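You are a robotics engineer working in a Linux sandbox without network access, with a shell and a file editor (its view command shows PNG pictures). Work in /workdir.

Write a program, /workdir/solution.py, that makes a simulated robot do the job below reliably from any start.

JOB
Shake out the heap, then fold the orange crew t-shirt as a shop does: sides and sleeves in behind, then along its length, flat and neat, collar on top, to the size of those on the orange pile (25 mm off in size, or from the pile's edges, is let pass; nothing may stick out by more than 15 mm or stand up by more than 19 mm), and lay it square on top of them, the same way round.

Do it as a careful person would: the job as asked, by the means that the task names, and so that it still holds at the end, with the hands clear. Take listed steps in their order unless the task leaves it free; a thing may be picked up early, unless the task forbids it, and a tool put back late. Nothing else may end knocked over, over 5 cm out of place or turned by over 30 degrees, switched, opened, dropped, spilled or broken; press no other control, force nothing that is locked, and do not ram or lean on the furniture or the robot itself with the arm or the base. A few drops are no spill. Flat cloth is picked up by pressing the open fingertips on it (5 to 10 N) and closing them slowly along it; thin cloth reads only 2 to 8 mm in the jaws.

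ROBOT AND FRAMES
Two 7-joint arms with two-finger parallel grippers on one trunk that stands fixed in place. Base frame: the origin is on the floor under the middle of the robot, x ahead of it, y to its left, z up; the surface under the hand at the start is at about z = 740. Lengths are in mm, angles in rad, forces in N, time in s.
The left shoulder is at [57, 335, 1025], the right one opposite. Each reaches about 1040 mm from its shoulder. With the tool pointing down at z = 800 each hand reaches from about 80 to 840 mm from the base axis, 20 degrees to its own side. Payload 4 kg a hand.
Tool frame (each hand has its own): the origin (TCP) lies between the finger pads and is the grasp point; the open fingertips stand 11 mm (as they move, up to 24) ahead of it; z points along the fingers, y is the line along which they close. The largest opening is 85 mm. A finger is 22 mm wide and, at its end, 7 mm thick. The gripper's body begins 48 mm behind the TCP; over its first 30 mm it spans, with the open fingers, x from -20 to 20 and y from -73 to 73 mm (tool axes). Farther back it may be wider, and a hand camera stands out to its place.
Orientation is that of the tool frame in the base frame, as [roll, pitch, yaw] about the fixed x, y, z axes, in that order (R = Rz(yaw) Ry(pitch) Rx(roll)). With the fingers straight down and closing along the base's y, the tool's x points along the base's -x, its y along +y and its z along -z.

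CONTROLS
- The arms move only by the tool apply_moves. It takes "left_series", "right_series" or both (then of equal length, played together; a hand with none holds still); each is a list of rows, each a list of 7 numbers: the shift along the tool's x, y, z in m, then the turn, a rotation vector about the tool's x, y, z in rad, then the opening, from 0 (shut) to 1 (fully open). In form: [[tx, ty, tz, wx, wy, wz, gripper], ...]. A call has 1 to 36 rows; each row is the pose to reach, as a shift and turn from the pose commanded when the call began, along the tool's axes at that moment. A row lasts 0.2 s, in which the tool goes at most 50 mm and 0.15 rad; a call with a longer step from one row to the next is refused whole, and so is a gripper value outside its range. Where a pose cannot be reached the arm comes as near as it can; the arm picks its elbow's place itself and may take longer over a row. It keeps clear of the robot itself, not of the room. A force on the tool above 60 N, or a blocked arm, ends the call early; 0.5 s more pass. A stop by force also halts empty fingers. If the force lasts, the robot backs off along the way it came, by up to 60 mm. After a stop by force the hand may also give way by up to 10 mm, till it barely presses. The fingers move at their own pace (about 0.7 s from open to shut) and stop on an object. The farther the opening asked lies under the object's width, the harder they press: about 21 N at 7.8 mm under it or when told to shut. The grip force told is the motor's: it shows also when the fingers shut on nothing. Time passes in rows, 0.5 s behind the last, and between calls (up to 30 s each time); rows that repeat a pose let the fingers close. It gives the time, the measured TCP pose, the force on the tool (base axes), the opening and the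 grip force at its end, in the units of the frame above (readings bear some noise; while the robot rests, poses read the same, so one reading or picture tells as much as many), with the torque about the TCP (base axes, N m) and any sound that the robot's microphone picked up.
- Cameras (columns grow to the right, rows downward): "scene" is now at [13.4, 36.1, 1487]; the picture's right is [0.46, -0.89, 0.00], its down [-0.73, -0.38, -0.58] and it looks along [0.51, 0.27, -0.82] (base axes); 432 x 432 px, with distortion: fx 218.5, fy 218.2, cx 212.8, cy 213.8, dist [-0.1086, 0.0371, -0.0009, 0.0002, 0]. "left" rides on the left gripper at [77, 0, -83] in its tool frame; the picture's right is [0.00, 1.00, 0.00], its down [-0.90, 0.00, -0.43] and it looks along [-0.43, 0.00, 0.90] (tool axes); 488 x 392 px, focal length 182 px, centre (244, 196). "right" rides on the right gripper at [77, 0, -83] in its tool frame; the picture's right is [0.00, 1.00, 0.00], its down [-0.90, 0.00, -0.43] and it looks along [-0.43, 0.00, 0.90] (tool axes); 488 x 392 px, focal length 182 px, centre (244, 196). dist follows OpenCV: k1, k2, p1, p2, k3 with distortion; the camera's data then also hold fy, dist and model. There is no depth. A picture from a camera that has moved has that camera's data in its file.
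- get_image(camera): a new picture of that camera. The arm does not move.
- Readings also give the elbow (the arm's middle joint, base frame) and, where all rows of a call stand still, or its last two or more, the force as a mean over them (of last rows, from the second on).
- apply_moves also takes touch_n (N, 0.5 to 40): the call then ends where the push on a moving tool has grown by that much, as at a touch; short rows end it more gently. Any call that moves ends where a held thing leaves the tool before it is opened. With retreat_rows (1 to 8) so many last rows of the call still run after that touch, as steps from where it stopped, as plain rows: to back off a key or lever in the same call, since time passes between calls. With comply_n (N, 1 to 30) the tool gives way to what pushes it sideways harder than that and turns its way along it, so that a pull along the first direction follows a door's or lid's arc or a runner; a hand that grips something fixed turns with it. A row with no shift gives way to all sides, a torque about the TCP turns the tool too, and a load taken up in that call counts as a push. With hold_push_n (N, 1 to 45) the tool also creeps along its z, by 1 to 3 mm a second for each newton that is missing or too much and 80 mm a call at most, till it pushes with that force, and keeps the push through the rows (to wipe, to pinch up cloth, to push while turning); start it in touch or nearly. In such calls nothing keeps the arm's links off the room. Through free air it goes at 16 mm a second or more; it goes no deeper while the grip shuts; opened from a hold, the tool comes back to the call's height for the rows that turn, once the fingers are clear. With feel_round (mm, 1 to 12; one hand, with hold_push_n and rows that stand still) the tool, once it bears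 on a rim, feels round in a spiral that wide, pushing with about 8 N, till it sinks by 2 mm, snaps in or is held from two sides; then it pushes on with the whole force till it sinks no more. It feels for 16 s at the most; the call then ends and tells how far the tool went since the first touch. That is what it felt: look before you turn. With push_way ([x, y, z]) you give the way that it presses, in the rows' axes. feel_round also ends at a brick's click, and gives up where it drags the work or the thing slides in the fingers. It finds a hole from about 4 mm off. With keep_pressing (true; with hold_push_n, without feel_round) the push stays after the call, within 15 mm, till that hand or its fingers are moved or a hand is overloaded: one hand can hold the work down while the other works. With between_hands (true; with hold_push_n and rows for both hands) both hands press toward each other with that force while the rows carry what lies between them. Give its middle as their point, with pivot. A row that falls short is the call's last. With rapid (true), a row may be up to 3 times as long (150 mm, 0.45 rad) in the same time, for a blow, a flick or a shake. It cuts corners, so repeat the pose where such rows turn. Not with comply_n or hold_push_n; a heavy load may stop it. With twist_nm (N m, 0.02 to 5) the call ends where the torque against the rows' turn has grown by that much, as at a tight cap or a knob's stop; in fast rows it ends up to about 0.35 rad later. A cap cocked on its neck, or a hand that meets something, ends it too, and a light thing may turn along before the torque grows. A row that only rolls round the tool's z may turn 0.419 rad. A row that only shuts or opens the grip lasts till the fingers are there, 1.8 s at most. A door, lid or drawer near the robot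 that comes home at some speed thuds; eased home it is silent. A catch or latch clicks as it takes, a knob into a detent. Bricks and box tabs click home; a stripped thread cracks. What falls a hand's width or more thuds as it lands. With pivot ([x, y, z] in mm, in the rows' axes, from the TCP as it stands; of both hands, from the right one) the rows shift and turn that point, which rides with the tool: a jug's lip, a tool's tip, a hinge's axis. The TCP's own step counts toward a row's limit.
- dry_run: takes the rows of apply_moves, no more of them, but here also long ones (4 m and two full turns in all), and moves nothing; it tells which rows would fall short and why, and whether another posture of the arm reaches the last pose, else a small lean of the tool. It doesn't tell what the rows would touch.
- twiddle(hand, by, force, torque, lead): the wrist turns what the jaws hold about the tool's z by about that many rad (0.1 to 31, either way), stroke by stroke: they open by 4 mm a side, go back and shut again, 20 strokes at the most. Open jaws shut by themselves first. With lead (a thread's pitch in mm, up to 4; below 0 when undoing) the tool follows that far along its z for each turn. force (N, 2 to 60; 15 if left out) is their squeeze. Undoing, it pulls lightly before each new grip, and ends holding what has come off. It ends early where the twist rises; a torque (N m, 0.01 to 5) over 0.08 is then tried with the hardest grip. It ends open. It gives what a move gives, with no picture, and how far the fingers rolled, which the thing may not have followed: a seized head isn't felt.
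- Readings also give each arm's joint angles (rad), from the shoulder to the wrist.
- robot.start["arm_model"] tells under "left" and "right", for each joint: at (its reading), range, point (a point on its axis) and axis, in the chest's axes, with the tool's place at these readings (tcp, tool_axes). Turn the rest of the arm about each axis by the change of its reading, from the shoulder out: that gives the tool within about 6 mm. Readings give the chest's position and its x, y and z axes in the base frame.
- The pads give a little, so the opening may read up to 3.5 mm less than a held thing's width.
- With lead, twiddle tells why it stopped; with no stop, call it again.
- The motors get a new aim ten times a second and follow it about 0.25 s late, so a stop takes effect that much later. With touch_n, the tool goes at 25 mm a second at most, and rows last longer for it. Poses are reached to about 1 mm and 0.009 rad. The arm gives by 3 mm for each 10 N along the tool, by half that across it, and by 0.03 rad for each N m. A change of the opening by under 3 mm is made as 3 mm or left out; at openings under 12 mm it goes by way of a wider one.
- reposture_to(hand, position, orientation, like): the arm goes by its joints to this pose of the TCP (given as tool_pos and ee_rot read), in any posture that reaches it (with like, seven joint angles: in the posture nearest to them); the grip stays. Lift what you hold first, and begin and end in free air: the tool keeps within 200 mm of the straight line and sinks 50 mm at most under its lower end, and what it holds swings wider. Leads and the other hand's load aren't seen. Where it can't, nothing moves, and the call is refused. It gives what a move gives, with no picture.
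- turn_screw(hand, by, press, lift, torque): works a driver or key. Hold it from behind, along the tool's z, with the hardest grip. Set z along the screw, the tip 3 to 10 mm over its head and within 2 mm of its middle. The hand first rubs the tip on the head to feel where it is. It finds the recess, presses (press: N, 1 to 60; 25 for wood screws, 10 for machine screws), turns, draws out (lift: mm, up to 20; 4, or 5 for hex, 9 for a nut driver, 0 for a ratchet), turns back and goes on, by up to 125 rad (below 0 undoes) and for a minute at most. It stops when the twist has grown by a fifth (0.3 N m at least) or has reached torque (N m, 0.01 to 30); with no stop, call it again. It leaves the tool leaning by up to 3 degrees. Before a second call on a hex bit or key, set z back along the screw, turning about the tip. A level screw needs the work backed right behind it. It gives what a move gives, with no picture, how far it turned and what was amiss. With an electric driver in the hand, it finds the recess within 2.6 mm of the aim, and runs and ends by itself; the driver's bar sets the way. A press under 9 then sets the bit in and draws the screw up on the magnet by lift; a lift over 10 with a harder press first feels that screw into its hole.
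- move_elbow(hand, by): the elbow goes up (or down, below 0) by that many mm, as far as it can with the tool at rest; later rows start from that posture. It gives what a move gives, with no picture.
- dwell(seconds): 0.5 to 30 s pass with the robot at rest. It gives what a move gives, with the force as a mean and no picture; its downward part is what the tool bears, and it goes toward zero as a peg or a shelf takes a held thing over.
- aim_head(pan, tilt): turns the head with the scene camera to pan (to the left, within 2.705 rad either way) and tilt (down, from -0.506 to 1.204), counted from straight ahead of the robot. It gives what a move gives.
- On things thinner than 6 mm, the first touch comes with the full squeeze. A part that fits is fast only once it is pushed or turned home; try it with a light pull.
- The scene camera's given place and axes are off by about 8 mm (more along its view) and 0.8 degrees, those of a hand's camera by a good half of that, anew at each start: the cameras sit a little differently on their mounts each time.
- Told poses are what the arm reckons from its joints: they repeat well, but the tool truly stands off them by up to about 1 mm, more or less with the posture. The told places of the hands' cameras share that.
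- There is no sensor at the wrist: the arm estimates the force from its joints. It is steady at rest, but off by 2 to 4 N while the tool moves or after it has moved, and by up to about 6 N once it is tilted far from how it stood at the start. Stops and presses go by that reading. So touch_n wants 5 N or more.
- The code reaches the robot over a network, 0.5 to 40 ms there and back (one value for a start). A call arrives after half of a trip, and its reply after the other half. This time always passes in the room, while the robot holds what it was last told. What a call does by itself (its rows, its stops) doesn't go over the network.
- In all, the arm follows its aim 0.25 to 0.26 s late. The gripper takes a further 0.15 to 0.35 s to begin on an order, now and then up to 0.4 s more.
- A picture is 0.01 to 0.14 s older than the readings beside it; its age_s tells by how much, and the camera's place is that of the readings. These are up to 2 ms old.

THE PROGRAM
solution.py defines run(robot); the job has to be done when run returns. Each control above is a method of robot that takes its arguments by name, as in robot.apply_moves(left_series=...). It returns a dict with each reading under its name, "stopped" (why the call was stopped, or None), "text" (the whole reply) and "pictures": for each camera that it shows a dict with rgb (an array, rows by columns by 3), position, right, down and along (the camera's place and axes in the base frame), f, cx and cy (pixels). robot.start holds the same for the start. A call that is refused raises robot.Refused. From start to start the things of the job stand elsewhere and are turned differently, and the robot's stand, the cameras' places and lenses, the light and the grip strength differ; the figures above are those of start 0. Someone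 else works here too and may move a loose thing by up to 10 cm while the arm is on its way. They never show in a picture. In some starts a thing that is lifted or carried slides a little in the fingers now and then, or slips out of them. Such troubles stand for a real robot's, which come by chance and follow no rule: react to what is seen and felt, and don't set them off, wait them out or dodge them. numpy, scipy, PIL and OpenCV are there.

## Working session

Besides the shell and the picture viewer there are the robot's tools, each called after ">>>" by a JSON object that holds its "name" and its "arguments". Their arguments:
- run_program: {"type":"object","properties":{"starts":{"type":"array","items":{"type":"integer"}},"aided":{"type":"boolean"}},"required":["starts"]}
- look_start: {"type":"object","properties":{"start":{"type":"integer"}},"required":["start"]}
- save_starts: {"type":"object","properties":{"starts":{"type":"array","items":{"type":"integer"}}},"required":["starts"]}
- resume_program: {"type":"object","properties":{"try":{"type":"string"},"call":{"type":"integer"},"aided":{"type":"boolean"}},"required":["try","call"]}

Start 0 reads:
clock: 0.0
left_tool_pos: [313.6, 484.4, 1043.7]
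left_ee_rot: [-3.141, 0.0, -3.141]
left_wrist_force: [0.0, 0.0, 0.0]
left_wrist_torque: [0.0, 0.0, 0.0]
left_gripper_width: 85.1
left_grasp_force: 0.0
left_joint angles: [-0.497, -0.01, 0.054, 1.88, 0.0, 1.272, -2.588]
left_elbow: [53.7, 333.3, 1446.1]
right_tool_pos: [375.9, 32.1, 1052.6]
right_ee_rot: [-3.142, 0.002, 3.138]
right_wrist_force: [0.0, 0.0, 0.0]
right_wrist_torque: [0.0, 0.0, 0.0]
right_gripper_width: 85.1
right_grasp_force: 0.1
right_joint angles: [0.897, 0.414, 0.072, 1.311, -0.028, 1.417, 2.311]
right_elbow: [169.9, -201.0, 1410.1]
chest position: [-0.2, 0.0, 1024.8]
chest axes: [[1.0, 0.0, 0.0], [0.0, 1.0, 0.0], [0.0, 0.0, 1.0]]
head pan, tilt: [0.478, 0.958]
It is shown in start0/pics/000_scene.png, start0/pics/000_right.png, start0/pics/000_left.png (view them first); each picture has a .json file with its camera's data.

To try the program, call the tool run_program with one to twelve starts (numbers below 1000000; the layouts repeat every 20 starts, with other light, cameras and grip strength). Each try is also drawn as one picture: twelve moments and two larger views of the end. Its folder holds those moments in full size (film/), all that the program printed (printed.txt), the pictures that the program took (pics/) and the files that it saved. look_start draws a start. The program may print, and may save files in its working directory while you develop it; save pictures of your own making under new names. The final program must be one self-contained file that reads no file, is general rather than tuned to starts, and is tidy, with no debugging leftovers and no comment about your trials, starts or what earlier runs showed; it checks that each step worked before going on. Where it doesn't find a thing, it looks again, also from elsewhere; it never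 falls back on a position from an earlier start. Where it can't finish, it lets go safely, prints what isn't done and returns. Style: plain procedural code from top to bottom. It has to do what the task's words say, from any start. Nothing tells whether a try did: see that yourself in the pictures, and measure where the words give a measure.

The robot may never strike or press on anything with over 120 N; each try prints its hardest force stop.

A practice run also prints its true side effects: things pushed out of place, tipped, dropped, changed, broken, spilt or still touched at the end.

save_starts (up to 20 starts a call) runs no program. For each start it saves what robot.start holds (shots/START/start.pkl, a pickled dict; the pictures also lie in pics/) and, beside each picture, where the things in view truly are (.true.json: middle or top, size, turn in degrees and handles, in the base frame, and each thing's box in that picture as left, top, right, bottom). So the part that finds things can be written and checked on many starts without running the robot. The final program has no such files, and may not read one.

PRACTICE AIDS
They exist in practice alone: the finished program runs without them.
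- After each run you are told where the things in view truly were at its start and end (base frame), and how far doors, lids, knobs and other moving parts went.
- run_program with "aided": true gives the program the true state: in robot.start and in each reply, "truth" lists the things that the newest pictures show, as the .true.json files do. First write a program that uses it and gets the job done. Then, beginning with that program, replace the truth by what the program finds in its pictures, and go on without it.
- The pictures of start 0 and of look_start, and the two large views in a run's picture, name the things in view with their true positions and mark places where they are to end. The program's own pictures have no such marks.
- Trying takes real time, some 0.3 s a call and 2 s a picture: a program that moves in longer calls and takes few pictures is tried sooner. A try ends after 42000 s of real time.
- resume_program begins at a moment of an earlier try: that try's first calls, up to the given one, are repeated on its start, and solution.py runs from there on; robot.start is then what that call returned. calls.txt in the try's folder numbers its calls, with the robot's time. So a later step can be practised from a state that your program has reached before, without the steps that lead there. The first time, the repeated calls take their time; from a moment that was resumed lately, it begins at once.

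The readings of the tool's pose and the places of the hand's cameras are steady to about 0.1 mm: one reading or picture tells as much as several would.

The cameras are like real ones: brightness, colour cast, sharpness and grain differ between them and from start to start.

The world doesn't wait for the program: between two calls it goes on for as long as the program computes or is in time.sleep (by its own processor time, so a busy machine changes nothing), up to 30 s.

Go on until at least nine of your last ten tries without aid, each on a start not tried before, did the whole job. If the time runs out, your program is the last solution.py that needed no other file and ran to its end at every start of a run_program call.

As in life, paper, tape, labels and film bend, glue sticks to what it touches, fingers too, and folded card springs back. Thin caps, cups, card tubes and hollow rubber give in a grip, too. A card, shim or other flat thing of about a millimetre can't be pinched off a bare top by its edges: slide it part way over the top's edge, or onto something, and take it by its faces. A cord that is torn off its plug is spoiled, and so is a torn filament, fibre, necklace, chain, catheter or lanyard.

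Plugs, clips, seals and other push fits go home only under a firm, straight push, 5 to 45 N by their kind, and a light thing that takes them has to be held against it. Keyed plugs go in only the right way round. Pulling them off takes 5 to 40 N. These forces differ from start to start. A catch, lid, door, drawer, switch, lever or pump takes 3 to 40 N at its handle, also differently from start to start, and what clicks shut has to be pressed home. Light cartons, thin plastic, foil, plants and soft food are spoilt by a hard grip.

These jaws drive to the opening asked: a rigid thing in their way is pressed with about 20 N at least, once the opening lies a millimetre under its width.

```bash
cd /workdir; ls -laR . | head -50; cat start0/pics/*.json; nproc; free -g; python3 -V; pip list 2>/dev/null
```

```text
.:
total 16
drwxr-xr-x  4 agent agent 4096 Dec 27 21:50 .
drwxr-xr-x 22 root  root  4096 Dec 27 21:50 ..
drwxr-xr-x  2 agent agent 4096 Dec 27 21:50 pics
drwxr-xr-x  3 agent agent 4096 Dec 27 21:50 start0

./pics:
total 8
drwxr-xr-x 2 agent agent 4096 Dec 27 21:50 .
drwxr-xr-x 4 agent agent 4096 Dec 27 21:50 ..

./start0:
total 12
drwxr-xr-x 3 agent agent 4096 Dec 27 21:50 .
drwxr-xr-x 4 agent agent 4096 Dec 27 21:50 ..
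drwxr-xr-x 2 agent agent 4096 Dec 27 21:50 pics

./start0/pics:
total 700
drwxr-xr-x 2 agent agent   4096 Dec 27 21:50 .
drwxr-xr-x 3 agent agent   4096 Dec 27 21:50 ..
-rw-r--r-- 1 agent agent    194 Jan  1  1970 000_left.json
-rw-r--r-- 1 agent agent 218603 Jan  1  1970 000_left.png
-rw-r--r-- 1 agent agent    192 Jan  1  1970 000_right.json
-rw-r--r-- 1 agent agent 216020 Jan  1  1970 000_right.png
-rw-r--r-- 1 agent agent    273 Jan  1  1970 000_scene.json
-rw-r--r-- 1 agent agent 255684 Jan  1  1970 000_scene.png
{"position": [234.7, 484.6, 1127.5], "right": [0.0002, 1.0, -0.0006], "down": [0.9023, 0.0001, 0.4312], "along": [0.4312, -0.0005, -0.9023], "f": 181.7, "cx": 244.0, "cy": 196.0, "age_s": 0.026}{"position": [299.4, 31.2, 1134.8], "right": [0.0031, 1.0, 0.0005], "down": [0.9021, -0.003, 0.4317], "along": [0.4317, -0.0009, -0.9021], "f": 181.7, "cx": 244.0, "cy": 196.0, "age_s": 0.042}{"position": [13.4, 36.1, 1487.0], "right": [0.4609, -0.8875, 0.0], "down": [-0.7257, -0.3769, -0.5755], "along": [0.5108, 0.2653, -0.8178], "f": 218.5, "cx": 212.8, "cy": 213.8, "fy": 218.2, "dist": [-0.1086, 0.0371, -0.0009, 0.0002, 0], "model": "radial", "age_s": 0.047}2
               total        used        free      shared  buff/cache   available
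Mem:               3           0           3           0           0           3
Swap:              0           0           0
Python 3.13.15
```

View /workdir/start0/pics/000_scene.png

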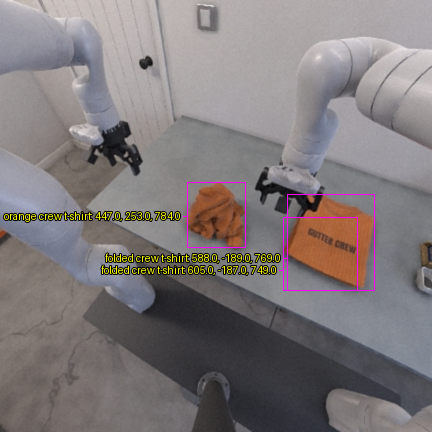

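View /workdir/start0/pics/000_right.png

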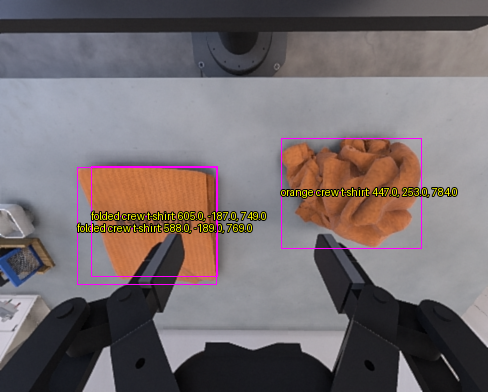

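View /workdir/start0/pics/000_left.png

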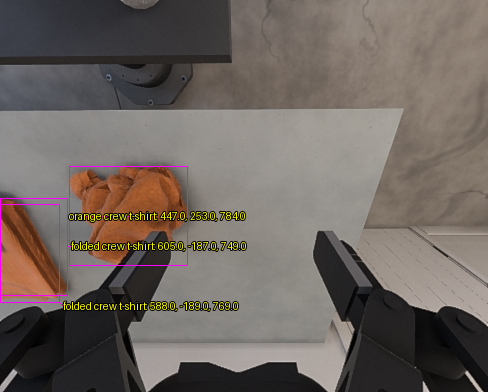

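>>> {"name": "save_starts", "arguments": {"starts": [0,1,2,3,4,5,6,7,8,9,10,11,12,13,14,15,16,17,18,19]}}

```text
shots/0: start.pkl, pics/000_scene.true.json, pics/000_right.true.json, pics/000_left.true.json
shots/1: start.pkl, pics/000_scene.true.json, pics/000_right.true.json, pics/000_left.true.json
shots/2: start.pkl, pics/000_scene.true.json, pics/000_right.true.json, pics/000_left.true.json
shots/3: start.pkl, pics/000_scene.true.json, pics/000_right.true.json, pics/000_left.true.json
shots/4: start.pkl, pics/000_scene.true.json, pics/000_right.true.json, pics/000_left.true.json
shots/5: start.pkl, pics/000_scene.true.json, pics/000_right.true.json, pics/000_left.true.json
shots/6: start.pkl, pics/000_scene.true.json, pics/000_right.true.json, pics/000_left.true.json
shots/7: start.pkl, pics/000_scene.true.json, pics/000_right.true.json, pics/000_left.true.json
shots/8: start.pkl, pics/000_scene.true.json, pics/000_right.true.json, pics/000_left.true.json
shots/9: start.pkl, pics/000_scene.true.json, pics/000_right.true.json, pics/000_left.true.json
shots/10: start.pkl, pics/000_scene.true.json, pics/000_right.true.json, pics/000_left.true.json
shots/11: start.pkl, pics/000_scene.true.json, pics/000_right.true.json, pics/000_left.true.json
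shots/12: start.pkl, pics/000_scene.true.json, pics/000_right.true.json, pics/000_left.true.json
shots/13: start.pkl, pics/000_scene.true.json, pics/000_right.true.json, pics/000_left.true.json
shots/14: start.pkl, pics/000_scene.true.json, pics/000_right.true.json, pics/000_left.true.json
shots/15: start.pkl, pics/000_scene.true.json, pics/000_right.true.json, pics/000_left.true.json
shots/16: start.pkl, pics/000_scene.true.json, pics/000_right.true.json, pics/000_left.true.json
shots/17: start.pkl, pics/000_scene.true.json, pics/000_right.true.json, pics/000_left.true.json
shots/18: start.pkl, pics/000_scene.true.json, pics/000_right.true.json, pics/000_left.true.json
shots/19: start.pkl, pics/000_scene.true.json, pics/000_right.true.json, pics/000_left.true.json
```

>>> {"name": "look_start", "arguments": {"start": 1}}

```text
clock: 0.0
left_tool_pos: [337.7, 514.3, 1024.3]
left_ee_rot: [3.141, 0.0, -3.14]
left_wrist_force: [0.0, 0.0, 0.0]
left_wrist_torque: [0.0, 0.0, 0.0]
left_gripper_width: 85.1
left_grasp_force: 0.1
left_joint angles: [-0.18, 0.089, 0.449, 1.848, -0.042, 1.215, -2.499]
left_elbow: [98.1, 343.0, 1443.9]
right_tool_pos: [376.7, 4.7, 1082.1]
right_ee_rot: [3.14, 0.002, -3.141]
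right_wrist_force: [0.0, 0.0, 0.0]
right_wrist_torque: [0.0, 0.0, 0.0]
right_gripper_width: 85.1
right_grasp_force: 0.1
right_joint angles: [0.848, 0.354, 0.058, 1.304, -0.021, 1.482, 2.349]
right_elbow: [160.9, -224.0, 1418.9]
chest position: [-0.1, -0.0, 1024.7]
chest axes: [[1.0, 0.0004, 0.0], [-0.0004, 1.0, 0.0], [0.0, 0.0, 1.0]]
head pan, tilt: [0.62, 0.956]
pictures: runs/002_start1/pics/000_scene.png, runs/002_start1/pics/000_right.png, runs/002_start1/pics/000_left.png
```

```bash
cd /workdir; cat shots/0/pics/000_scene.true.json; echo; python3 -c "
import pickle,pprint
d=pickle.load(open('shots/0/start.pkl','rb'))
for k,v in d.items():
    if k=='pictures':
        for c,p in v.items(): print(c,{a:(b.shape if hasattr(b,'shape') and a=='rgb' else b) for a,b in p.items()})
    else: print(k, end=': '); pprint.pprint(v,width=200)
"
python3 - <<'E'
import json,glob
for s in range(20):
    seen={}
    for c in ['scene','right','left']:
        t=json.load(open(f'/workdir/shots/{s}/pics/000_{c}.true.json'))
        if s==0 and c=='scene': print(type(t))
E
python3 -c "
import cv2,scipy,numpy,PIL; print(cv2.__version__,scipy.__version__,numpy.__version__,PIL.__version__)
import pkgutil; print([m.name for m in pkgutil.iter_modules() if 'site' in str(m.module_finder)])"; which gcc g++ cc clang
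```

```text
{"time_s": 0.0, "things": [{"name": "orange crew t-shirt", "centre": [447.0, 253.0, 784.0], "corners": [[357.0, 323.0, 743.0], [381.0, 108.0, 747.0], [555.0, 181.0, 750.0], [510.0, 328.0, 801.0]], "top_z": 884.0, "own_corners": [[353.0, 245.0, 743.0], [457.0, 271.0, 742.0], [366.0, 128.0, 752.0], [378.0, 312.0, 741.0]], "lies_open": 0.12, "neck": [556.0, 221.0, 744.0], "box": [187, 182, 245, 247]}, {"name": "folded crew t-shirt", "centre": [588.0, -189.0, 769.0], "size": [286.0, 372.0, 20.0], "yaw": -91.0, "tilt": 0, "foot_top_z": [760.0, 779.0], "box": [287, 194, 374, 290]}, {"name": "folded crew t-shirt", "centre": [605.0, -187.0, 749.0], "size": [286.0, 372.0, 20.0], "yaw": -94.0, "tilt": 0, "foot_top_z": [736.0, 762.0], "box": [283, 217, 357, 290]}]}
stopped: None
text: ('clock: 0.0\n'
 'left_tool_pos: [313.6, 484.4, 1043.7]\n'
 'left_ee_rot: [-3.141, 0.0, -3.141]\n'
 'left_wrist_force: [0.0, 0.0, 0.0]\n'
 'left_wrist_torque: [0.0, 0.0, 0.0]\n'
 'left_gripper_width: 85.1\n'
 'left_grasp_force: 0.0\n'
 'left_joint angles: [-0.497, -0.01, 0.054, 1.88, 0.0, 1.272, -2.588]\n'
 'left_elbow: [53.7, 333.3, 1446.1]\n'
 'right_tool_pos: [375.9, 32.1, 1052.6]\n'
 'right_ee_rot: [-3.142, 0.002, 3.138]\n'
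 'right_wrist_force: [0.0, 0.0, 0.0]\n'
 'right_wrist_torque: [0.0, 0.0, 0.0]\n'
 'right_gripper_width: 85.1\n'
 'right_grasp_force: 0.1\n'
 'right_joint angles: [0.897, 0.414, 0.072, 1.311, -0.028, 1.417, 2.311]\n'
 'right_elbow: [169.9, -201.0, 1410.1]\n'
 'chest position: [-0.2, 0.0, 1024.8]\n'
 'chest axes: [[1.0, 0.0, 0.0], [0.0, 1.0, 0.0], [0.0, 0.0, 1.0]]\n'
 'head pan, tilt: [0.478, 0.958]')
clock: 0.0
left_tool_pos: [313.6, 484.4, 1043.7]
left_ee_rot: [-3.141, 0.0, -3.141]
left_wrist_force: [0.0, 0.0, 0.0]
left_wrist_torque: [0.0, 0.0, 0.0]
left_gripper_width: 85.1
left_grasp_force: 0.0
left_joint angles: [-0.497, -0.01, 0.054, 1.88, 0.0, 1.272, -2.588]
left_elbow: [53.7, 333.3, 1446.1]
right_tool_pos: [375.9, 32.1, 1052.6]
right_ee_rot: [-3.142, 0.002, 3.138]
right_wrist_force: [0.0, 0.0, 0.0]
right_wrist_torque: [0.0, 0.0, 0.0]
right_gripper_width: 85.1
right_grasp_force: 0.1
right_joint angles: [0.897, 0.414, 0.072, 1.311, -0.028, 1.417, 2.311]
right_elbow: [169.9, -201.0, 1410.1]
chest position: [-0.2, 0.0, 1024.8]
chest axes: [[1.0, 0.0, 0.0], [0.0, 1.0, 0.0], [0.0, 0.0, 1.0]]
head pan, tilt: [0.478, 0.958]
scene {'position': array([  13.4,   36.1, 1487. ]), 'right': array([ 0.4609, -0.8875,  0.    ]), 'down': array([-0.7257, -0.3769, -0.5755]), 'along': array([ 0.5108,  0.2653, -0.8178]), 'f': 218.5, 'cx': 212.8, 'cy': 213.8, 'fy': 218.2, 'dist': array([-0.1086,  0.0371, -0.0009,  0.0002,  0.    ]), 'model': 'radial', 'age_s': 0.047, 'rgb': (432, 432, 3)}
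right {'position': array([ 299.4,   31.2, 1134.8]), 'right': array([3.1e-03, 1.0e+00, 5.0e-04]), 'down': array([ 0.9021, -0.003 ,  0.4317]), 'along': array([ 4.317e-01, -9.000e-04, -9.021e-01]), 'f': 181.7, 'cx': 244.0, 'cy': 196.0, 'age_s': 0.042, 'rgb': (392, 488, 3)}
left {'position': array([ 234.7,  484.6, 1127.5]), 'right': array([ 2.e-04,  1.e+00, -6.e-04]), 'down': array([9.023e-01, 1.000e-04, 4.312e-01]), 'along': array([ 4.312e-01, -5.000e-04, -9.023e-01]), 'f': 181.7, 'cx': 244.0, 'cy': 196.0, 'age_s': 0.026, 'rgb': (392, 488, 3)}
arm_model: {'left': {'at': [-0.49777, -0.01047, 0.0548, 1.87902, -0.00035, 1.27269, -2.58815],
          'axis': [[0.0, 0.0, -1.0], [-0.4774, 0.8787, 0.0], [-0.0093, -0.005, 0.9999], [-0.5248, 0.8512, -0.0006], [0.8139, 0.5015, -0.2934], [-0.5249, 0.8512, -0.001], [0.0008, -0.0007, -1.0]],
          'point': [[60.0, 330.0, -128.4], [57.4, 334.7, 0.0], [52.4, 339.3, 210.4], [53.8, 332.8, 420.7], [226.8, 431.9, 359.6], [313.1, 484.9, 328.5], [313.3, 484.6, 161.1]],
          'range': [[-3.05433, 3.05433], [-2.19911, 2.19911], [-3.05433, 3.05433], [0.03491, 2.53073], [-3.05433, 3.05433], [-2.04204, 2.04204], [-3.05433, 3.05433]],
          'slides': [False, False, False, False, False, False, False],
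          'tcp': [313.5, 484.5, 19.0],
          'tool_axes': [[-1.0, 0.0008, -0.0008], [0.0008, 1.0, -0.0007], [0.0008, -0.0007, -1.0]]},
 'right': {'at': [0.8971, 0.41294, 0.07226, 1.31092, -0.0288, 1.41791, 2.31134],
           'axis': [[0.0, 0.0, 1.0], [-0.7816, 0.6238, 0.0], [-0.2504, -0.3137, -0.9159], [-0.7382, 0.6739, -0.029], [-0.6697, -0.7271, 0.1515], [-0.7356, 0.6774, -0.0005], [-0.001, -0.0002, 1.0]],
           'point': [[60.0, -330.0, -128.4], [64.2, -333.4, 0.0], [121.9, -271.3, 192.7], [169.8, -201.0, 385.2], [304.7, -45.2, 353.4], [375.5, 31.9, 337.4], [375.5, 32.1, 169.9]],
           'range': [[-3.05433, 3.05433], [-2.19911, 2.19911], [-3.05433, 3.05433], [0.03491, 2.53073], [-3.05433, 3.05433], [-2.04204, 2.04204], [-3.05433, 3.05433]],
           'slides': [False, False, False, False, False, False, False],
           'tcp': [375.7, 32.1, 27.9],
           'tool_axes': [[-1.0, 0.0036, -0.001], [0.0036, 1.0, 0.0003], [0.001, 0.0002, -1.0]]}}
<class 'dict'>
4.12.0 1.16.1 2.3.5 12.3.0
['OpenGL', 'PIL', 'absl', 'etils', 'fsspec', 'glfw', 'importlib_resources', 'mujoco', 'numpy', 'scipy', 'typing_extensions', 'zipp']which: no gcc in (/usr/local/sbin:/usr/local/bin:/usr/sbin:/usr/bin:/sbin:/bin)
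which: no g++ in (/usr/local/sbin:/usr/local/bin:/usr/sbin:/usr/bin:/sbin:/bin)
which: no cc in (/usr/local/sbin:/usr/local/bin:/usr/sbin:/usr/bin:/sbin:/bin)
which: no clang in (/usr/local/sbin:/usr/local/bin:/usr/sbin:/usr/bin:/sbin:/bin)
```

View /workdir/runs/002_start1/pics/000_scene.png

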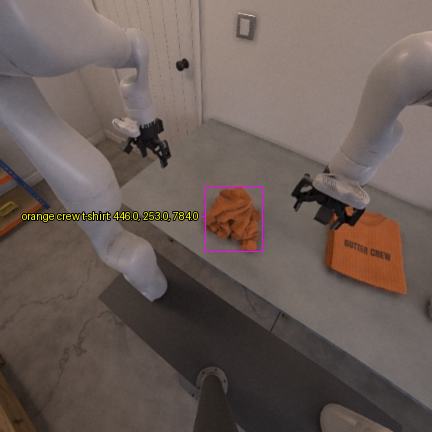

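```bash
cd /workdir; mkdir -p tools view; python3 - <<'E'
import json,pickle,numpy as np
from PIL import Image
for cam in ['scene','right','left']:
    ims=[pickle.load(open(f'shots/{s}/start.pkl','rb'))['pictures'][cam]['rgb'] for s in range(20)]
    M=np.vstack([np.hstack(ims[r*5:r*5+5]) for r in range(4)])
    Image.fromarray(M).save(f'view/all_{cam}.png')
for s in range(20):
    seen=[]
    d=pickle.load(open(f'shots/{s}/start.pkl','rb'))
    print('==',s,d['left_tool_pos'],d['right_tool_pos'],d['chest position'],d['head pan, tilt'])
    for c in ['scene','right','left']:
        t=json.load(open(f'/workdir/shots/{s}/pics/000_{c}.true.json'))
        for th in t['things']:
            th.pop('box')
            if th not in seen: seen.append(th)
    for th in seen:
        if 'corners' in th: print('  ',th['name'],th['centre'],th['top_z'],'neck',th['neck'],th['own_corners'])
        else: print('  ',th)
E
```

```text
== 0 [313.6, 484.4, 1043.7] [375.9, 32.1, 1052.6] [-0.2, 0.0, 1024.8] [0.478, 0.958]
   orange crew t-shirt [447.0, 253.0, 784.0] 884.0 neck [556.0, 221.0, 744.0] [[353.0, 245.0, 743.0], [457.0, 271.0, 742.0], [366.0, 128.0, 752.0], [378.0, 312.0, 741.0]]
   {'name': 'folded crew t-shirt', 'centre': [588.0, -189.0, 769.0], 'size': [286.0, 372.0, 20.0], 'yaw': -91.0, 'tilt': 0, 'foot_top_z': [760.0, 779.0]}
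   {'name': 'folded crew t-shirt', 'centre': [605.0, -187.0, 749.0], 'size': [286.0, 372.0, 20.0], 'yaw': -94.0, 'tilt': 0, 'foot_top_z': [736.0, 762.0]}
== 1 [337.7, 514.3, 1024.3] [376.7, 4.7, 1082.1] [-0.1, -0.0, 1024.7] [0.62, 0.956]
   orange crew t-shirt [446.0, 253.0, 784.0] 884.0 neck [556.0, 221.0, 744.0] [[353.0, 245.0, 743.0], [457.0, 271.0, 742.0], [366.0, 128.0, 752.0], [378.0, 312.0, 741.0]]
== 2 [406.2, 577.5, 1059.3] [451.6, 85.3, 1035.7] [0.0, 0.2, 1024.8] [0.454, 0.929]
   orange crew t-shirt [447.0, 253.0, 784.0] 884.0 neck [556.0, 221.0, 744.0] [[353.0, 245.0, 743.0], [457.0, 271.0, 742.0], [366.0, 128.0, 752.0], [378.0, 312.0, 741.0]]
== 3 [452.0, 602.2, 1046.0] [372.0, 55.3, 1035.7] [0.0, -0.0, 1024.8] [0.593, 0.885]
   orange crew t-shirt [447.0, 253.0, 784.0] 884.0 neck [556.0, 221.0, 744.0] [[353.0, 245.0, 743.0], [457.0, 271.0, 742.0], [366.0, 128.0, 752.0], [378.0, 312.0, 741.0]]
== 4 [358.4, 543.0, 1085.7] [373.4, 48.1, 1042.0] [-0.0, -0.0, 1025.0] [0.426, 1.012]
   orange crew t-shirt [447.0, 253.0, 784.0] 884.0 neck [556.0, 221.0, 744.0] [[353.0, 245.0, 743.0], [457.0, 271.0, 742.0], [366.0, 128.0, 752.0], [378.0, 312.0, 741.0]]
   {'name': 'folded crew t-shirt', 'centre': [578.0, -208.0, 769.0], 'size': [286.0, 372.0, 20.0], 'yaw': -86.0, 'tilt': 0, 'foot_top_z': [760.0, 779.0]}
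   {'name': 'folded crew t-shirt', 'centre': [594.0, -199.0, 749.0], 'size': [286.0, 372.0, 20.0], 'yaw': -89.0, 'tilt': 0, 'foot_top_z': [736.0, 762.0]}
== 5 [447.1, 415.1, 1117.3] [376.4, -0.3, 1018.7] [-0.1, 0.2, 1024.9] [0.234, 0.972]
   orange crew t-shirt [463.0, 208.0, 784.0] 884.0 neck [354.0, 239.0, 744.0] [[557.0, 215.0, 743.0], [453.0, 189.0, 742.0], [544.0, 333.0, 752.0], [532.0, 148.0, 741.0]]
   {'name': 'folded crew t-shirt', 'centre': [616.0, -203.0, 769.0], 'size': [286.0, 372.0, 20.0], 'yaw': -93.0, 'tilt': 0, 'foot_top_z': [760.0, 779.0]}
   {'name': 'folded crew t-shirt', 'centre': [633.0, -205.0, 749.0], 'size': [286.0, 372.0, 20.0], 'yaw': -96.0, 'tilt': 0, 'foot_top_z': [736.0, 762.0]}
== 6 [411.7, 460.2, 1126.3] [373.3, 44.5, 1051.6] [-0.2, -0.1, 1024.9] [0.37, 0.925]
   orange crew t-shirt [463.0, 207.0, 784.0] 884.0 neck [354.0, 239.0, 744.0] [[557.0, 215.0, 743.0], [453.0, 189.0, 742.0], [544.0, 333.0, 752.0], [532.0, 148.0, 741.0]]
   {'name': 'folded crew t-shirt', 'centre': [514.0, -189.0, 769.0], 'size': [286.0, 372.0, 20.0], 'yaw': -105.0, 'tilt': 0, 'foot_top_z': [760.0, 779.0]}
   {'name': 'folded crew t-shirt', 'centre': [529.0, -183.0, 749.0], 'size': [286.0, 372.0, 20.0], 'yaw': -107.0, 'tilt': 0, 'foot_top_z': [736.0, 762.0]}
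== 7 [470.2, 414.6, 1027.2] [375.1, 29.7, 1097.6] [-0.1, -0.1, 1024.7] [0.545, 0.815]
   orange crew t-shirt [463.0, 207.0, 784.0] 884.0 neck [354.0, 239.0, 744.0] [[557.0, 215.0, 743.0], [453.0, 189.0, 742.0], [544.0, 333.0, 752.0], [532.0, 148.0, 741.0]]
== 8 [446.0, 592.3, 1069.6] [453.8, 77.6, 1052.8] [-0.0, 0.1, 1024.9] [0.346, 0.963]
   orange crew t-shirt [446.0, 253.0, 784.0] 884.0 neck [556.0, 221.0, 744.0] [[353.0, 245.0, 743.0], [457.0, 271.0, 742.0], [366.0, 128.0, 752.0], [378.0, 312.0, 741.0]]
== 9 [522.3, 493.1, 1036.2] [374.5, 33.7, 1069.0] [-0.2, -0.2, 1025.0] [0.374, 1.072]
   orange crew t-shirt [463.0, 207.0, 784.0] 884.0 neck [354.0, 239.0, 744.0] [[557.0, 215.0, 743.0], [453.0, 189.0, 742.0], [544.0, 333.0, 752.0], [532.0, 148.0, 741.0]]
== 10 [422.7, 505.1, 1109.1] [376.3, -5.2, 1094.9] [0.1, -0.0, 1024.7] [0.716, 0.902]
   orange crew t-shirt [463.0, 208.0, 784.0] 884.0 neck [354.0, 239.0, 744.0] [[557.0, 215.0, 743.0], [453.0, 189.0, 742.0], [544.0, 333.0, 752.0], [532.0, 148.0, 741.0]]
   {'name': 'folded crew t-shirt', 'centre': [545.0, -185.0, 769.0], 'size': [286.0, 372.0, 20.0], 'yaw': -103.0, 'tilt': 0, 'foot_top_z': [760.0, 779.0]}
   {'name': 'folded crew t-shirt', 'centre': [560.0, -180.0, 749.0], 'size': [286.0, 372.0, 20.0], 'yaw': -106.0, 'tilt': 0, 'foot_top_z': [736.0, 762.0]}
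== 11 [463.6, 592.5, 1036.3] [375.2, 15.6, 1056.4] [0.0, -0.1, 1024.8] [0.419, 0.789]
   orange crew t-shirt [463.0, 207.0, 784.0] 884.0 neck [354.0, 239.0, 744.0] [[557.0, 215.0, 743.0], [453.0, 189.0, 742.0], [544.0, 333.0, 752.0], [532.0, 148.0, 741.0]]
== 12 [462.5, 593.3, 1038.4] [375.0, 25.8, 1112.0] [0.0, 0.0, 1024.9] [0.398, 0.988]
   orange crew t-shirt [463.0, 207.0, 784.0] 884.0 neck [354.0, 239.0, 744.0] [[557.0, 215.0, 743.0], [453.0, 189.0, 742.0], [544.0, 333.0, 752.0], [532.0, 148.0, 741.0]]
== 13 [446.8, 440.2, 1033.2] [373.5, 40.3, 1079.9] [0.0, 0.1, 1024.8] [0.415, 0.96]
   orange crew t-shirt [463.0, 207.0, 784.0] 884.0 neck [354.0, 239.0, 744.0] [[557.0, 215.0, 743.0], [453.0, 189.0, 742.0], [544.0, 333.0, 752.0], [532.0, 148.0, 741.0]]
== 14 [483.3, 437.5, 1041.6] [376.2, 4.5, 1088.4] [-0.0, -0.0, 1024.9] [0.41, 0.949]
   orange crew t-shirt [463.0, 207.0, 784.0] 884.0 neck [354.0, 239.0, 744.0] [[557.0, 215.0, 743.0], [453.0, 189.0, 742.0], [544.0, 333.0, 752.0], [532.0, 148.0, 741.0]]
   {'name': 'folded crew t-shirt', 'centre': [570.0, -188.0, 769.0], 'size': [286.0, 372.0, 20.0], 'yaw': -100.0, 'tilt': 0, 'foot_top_z': [760.0, 779.0]}
   {'name': 'folded crew t-shirt', 'centre': [586.0, -187.0, 749.0], 'size': [286.0, 372.0, 20.0], 'yaw': -102.0, 'tilt': 0, 'foot_top_z': [736.0, 762.0]}
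== 15 [495.2, 601.2, 1060.9] [373.2, 46.7, 995.3] [-0.1, 0.1, 1024.8] [0.417, 0.962]Traceback (most recent call last):
  File "<stdin>", line 14, in <module>
KeyError: 'box'
```

View /workdir/view/all_scene.png

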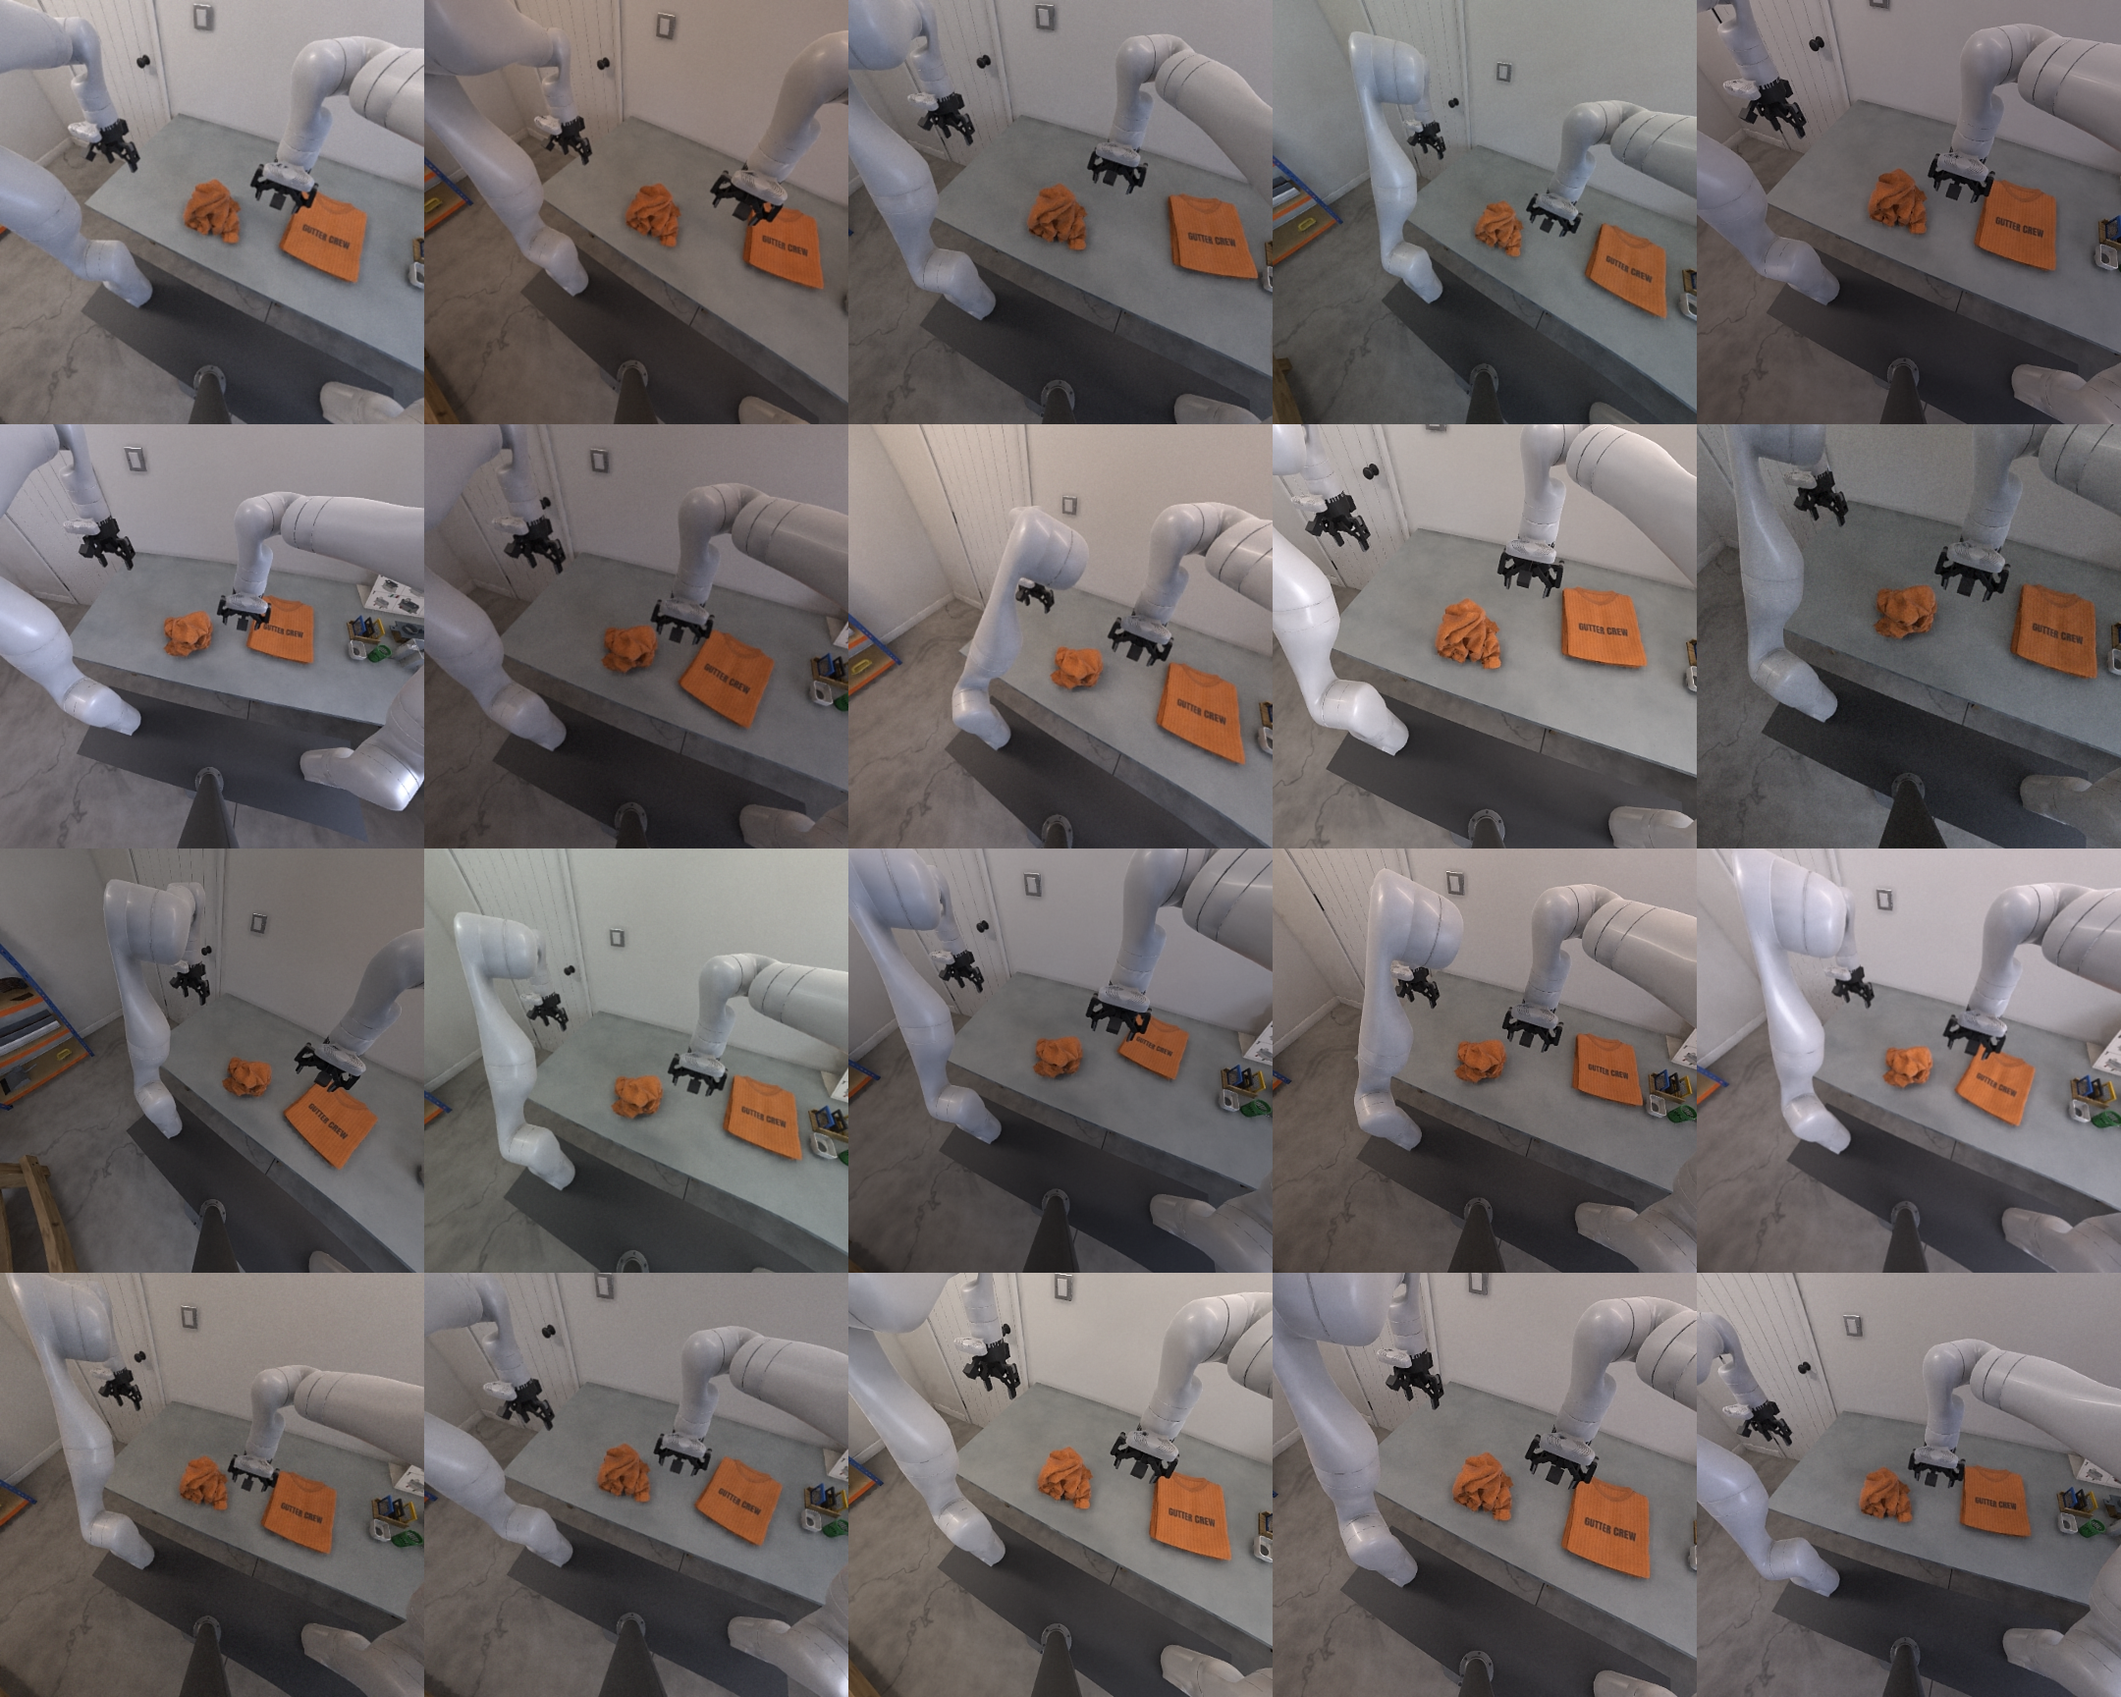

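View /workdir/view/all_right.png

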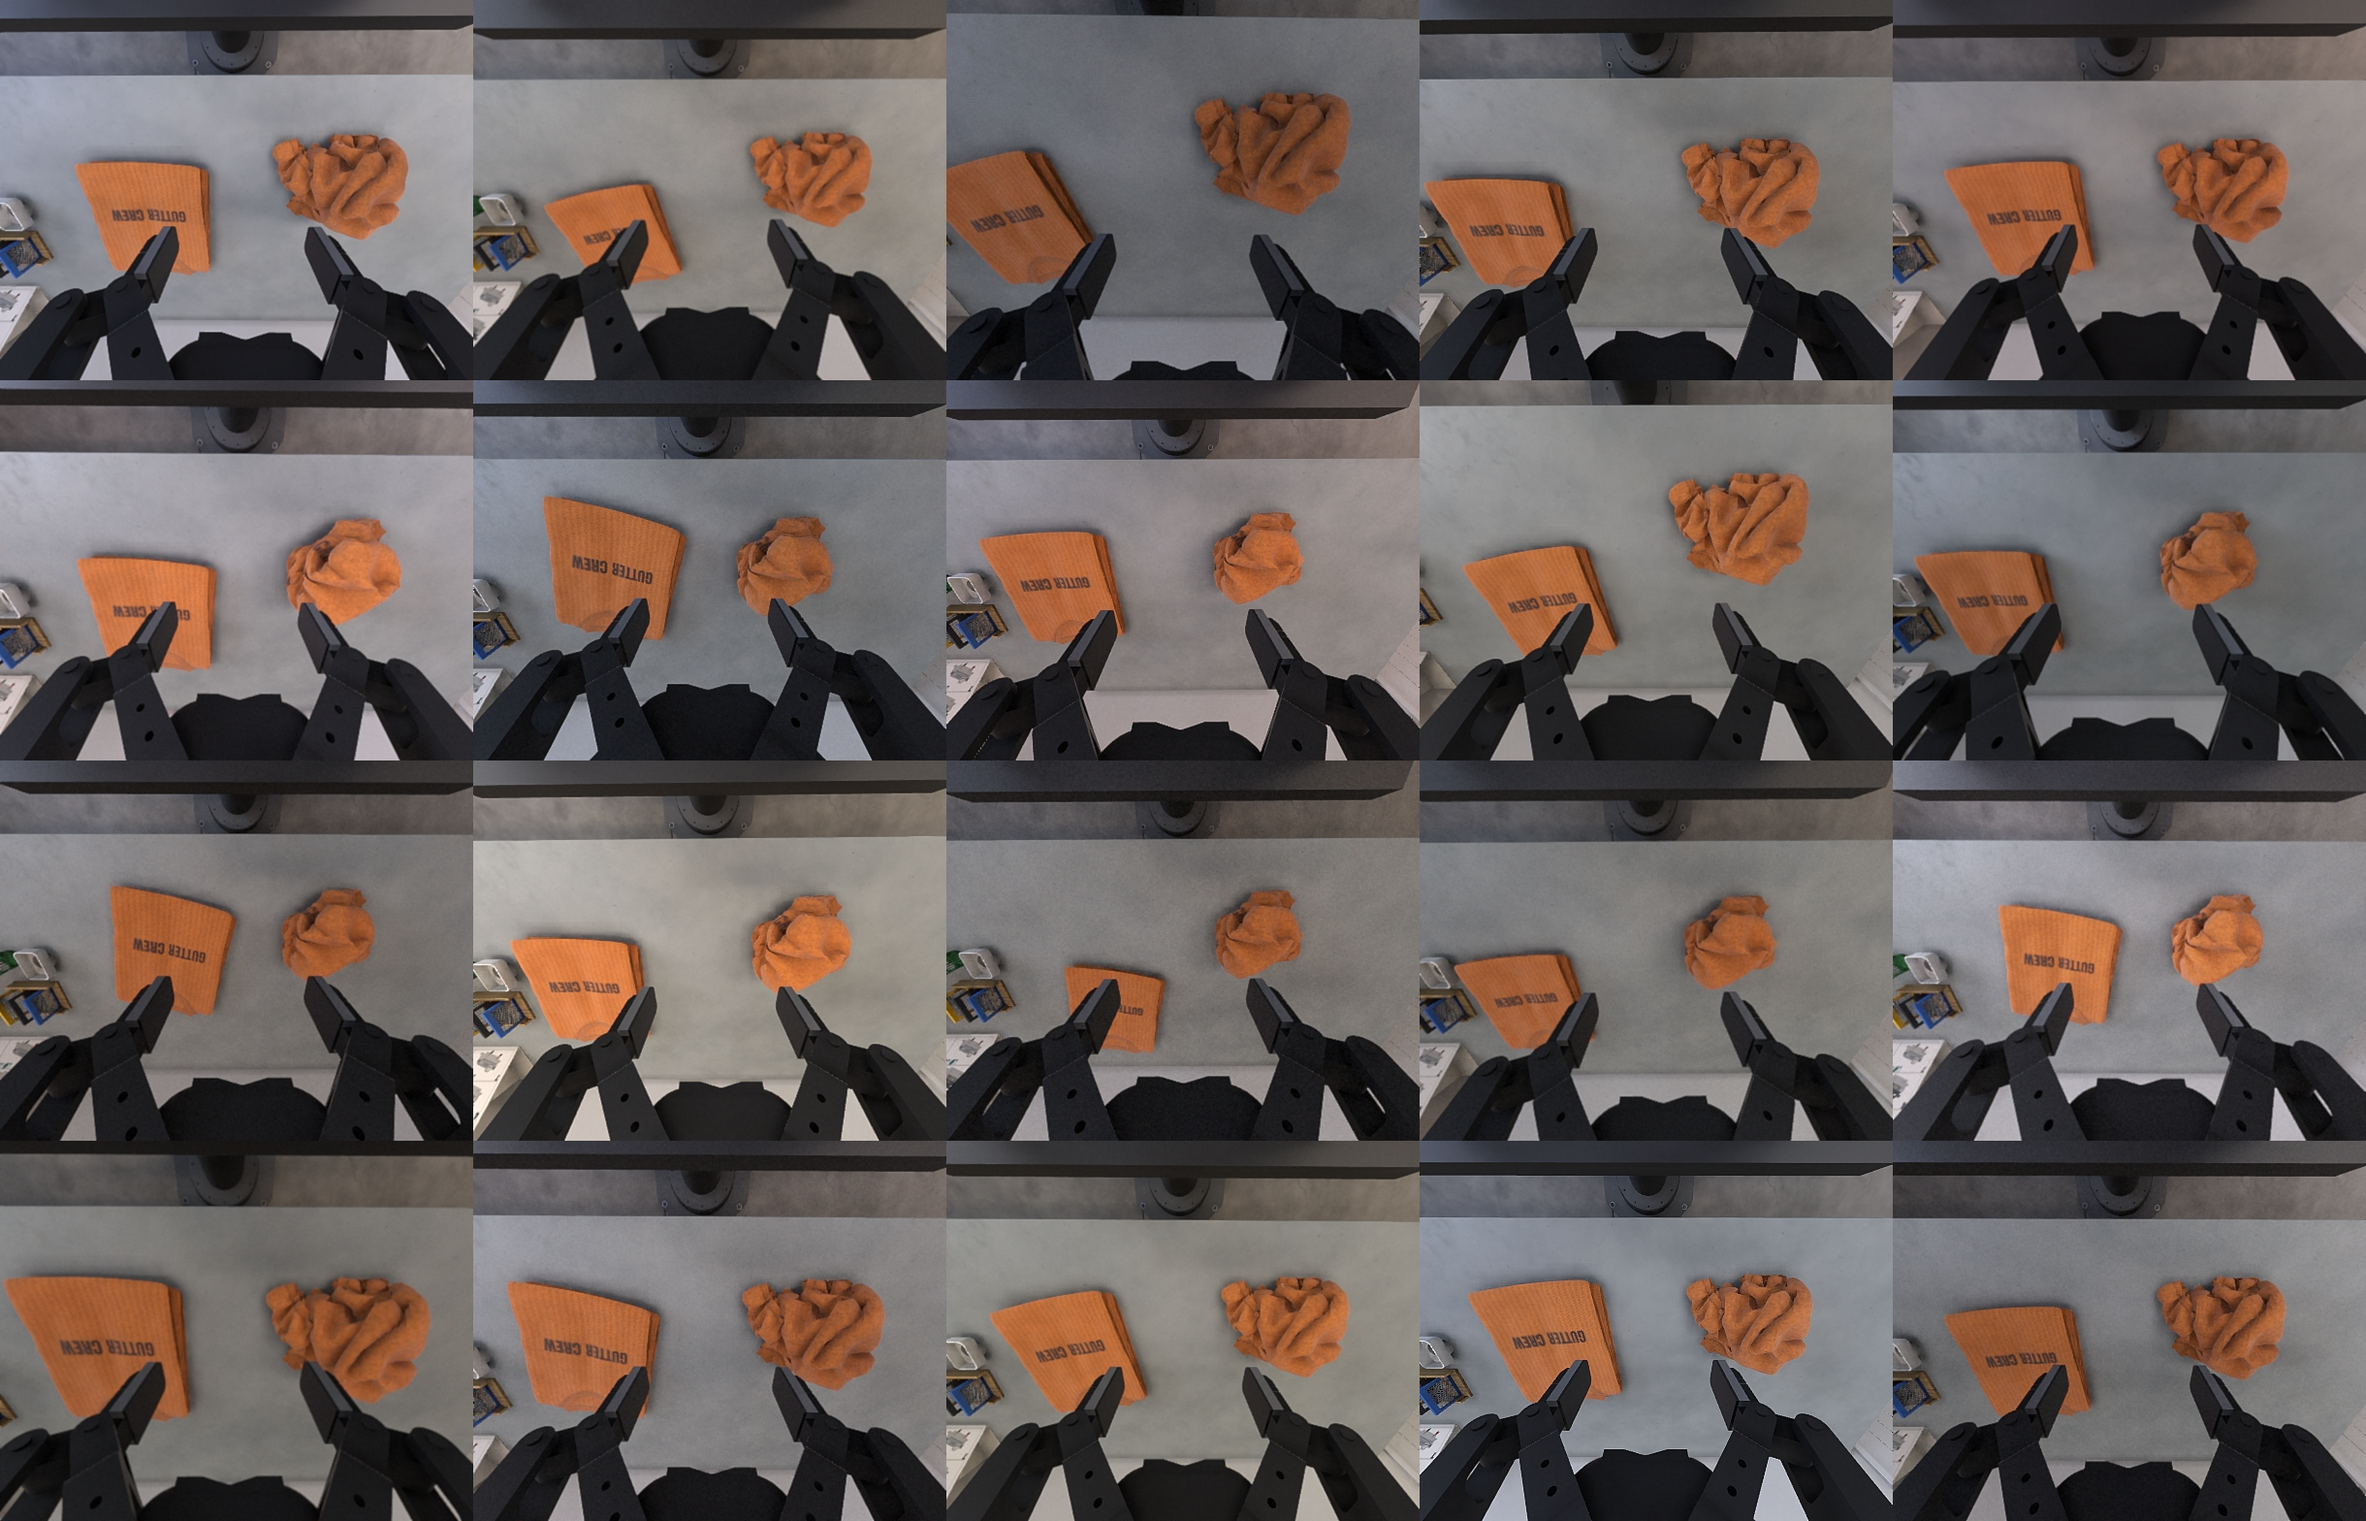

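```bash
cd /workdir; cat > tools/vz.py <<'E'
import numpy as np, cv2, pickle, json, glob, os
from PIL import Image
def load(path):
    d=json.load(open(path[:-4]+'.json')); p={k:(np.array(v) if isinstance(v,list) else v) for k,v in d.items()}
    p['rgb']=np.array(Image.open(path).convert('RGB')); return p
def project(p,P):
    d=np.asarray(P,float)-p['position']
    z=d@p['along']; zz=np.where(z>1,z,np.nan); x=d@p['right']/zz; y=d@p['down']/zz
    if p.get('dist') is not None:
        k1,k2,p1,p2,k3=p['dist']; r2=x*x+y*y; g=1+k1*r2+k2*r2*r2+k3*r2**3
        x,y=x*g+2*p1*x*y+p2*(r2+2*x*x), y*g+p1*(r2+2*y*y)+2*p2*x*y
    return np.stack([p['cx']+p['f']*x,p['cy']+p.get('fy',p['f'])*y],-1)
def ortho(p,z=740,x0=100,x1=1050,y0=-700,y1=950,res=2.0,grid=True):
    xs=np.arange(x1,x0,-res); ys=np.arange(y1,y0,-res)
    X,Y=np.meshgrid(xs,ys,indexing='ij')
    uv=np.nan_to_num(project(p,np.stack([X,Y,np.full_like(X,z)],-1)),nan=-9).astype(np.float32)
    im=cv2.remap(p['rgb'],uv[...,0],uv[...,1],cv2.INTER_CUBIC)
    if grid:
        for x in range(int(np.ceil(x0/100))*100,int(x1),100):
            r=int((x1-x)/res); im[r,::4]=(0,0,255); cv2.putText(im,str(x),(2,r-2),0,.35,(255,255,0),1)
        for y in range(int(np.ceil(y0/100))*100,int(y1),100):
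            c=int((y1-y)/res); im[::4,c]=(0,0,255); cv2.putText(im,str(y),(c+2,10),0,.35,(255,255,0),1)
    return im
def save(im,n): Image.fromarray(im).save('/workdir/view/'+n+'.png')
E
python3 - <<'E'
import sys; sys.path.insert(0,'tools')
from vz import *
d=pickle.load(open('shots/5/start.pkl','rb'))['pictures']
save(np.vstack([ortho(d[c]) for c in ['scene','right','left']]),'o')
for s in range(20):
    d=pickle.load(open(f'shots/{s}/start.pkl','rb'))
    seen=[]
    for c in ['scene','right','left']:
        t=json.load(open(f'/workdir/shots/{s}/pics/000_{c}.true.json'))
        for th in t['things']:
            th.pop('box',0)
            if th not in seen: seen.append(th)
    p=d['pictures']
    print(s,[ (t['centre'],t.get('yaw')) for t in seen if 'folded' in t['name']][:1], [t['name'] for t in seen if 'shirt' not in t['name']], p['scene']['position'],p['scene']['f'],p['right']['f'],p['left']['f'],p['scene']['rgb'].shape,p['left']['rgb'].shape,'dist' in p['left'])
E
```

```text
Traceback (most recent call last):
  File "<stdin>", line 4, in <module>
  File "/workdir/tools/vz.py", line 20, in ortho
    r=int((x1-x)/res); im[r,::4]=(0,0,255); cv2.putText(im,str(x),(2,r-2),0,.35,(255,255,0),1)
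                       ~~^^^^^^^
IndexError: index 475 is out of bounds for axis 0 with size 475
```

View /workdir/view/o.png

```text
The path /workdir/view/o.png does not exist. Please provide a valid path.
```

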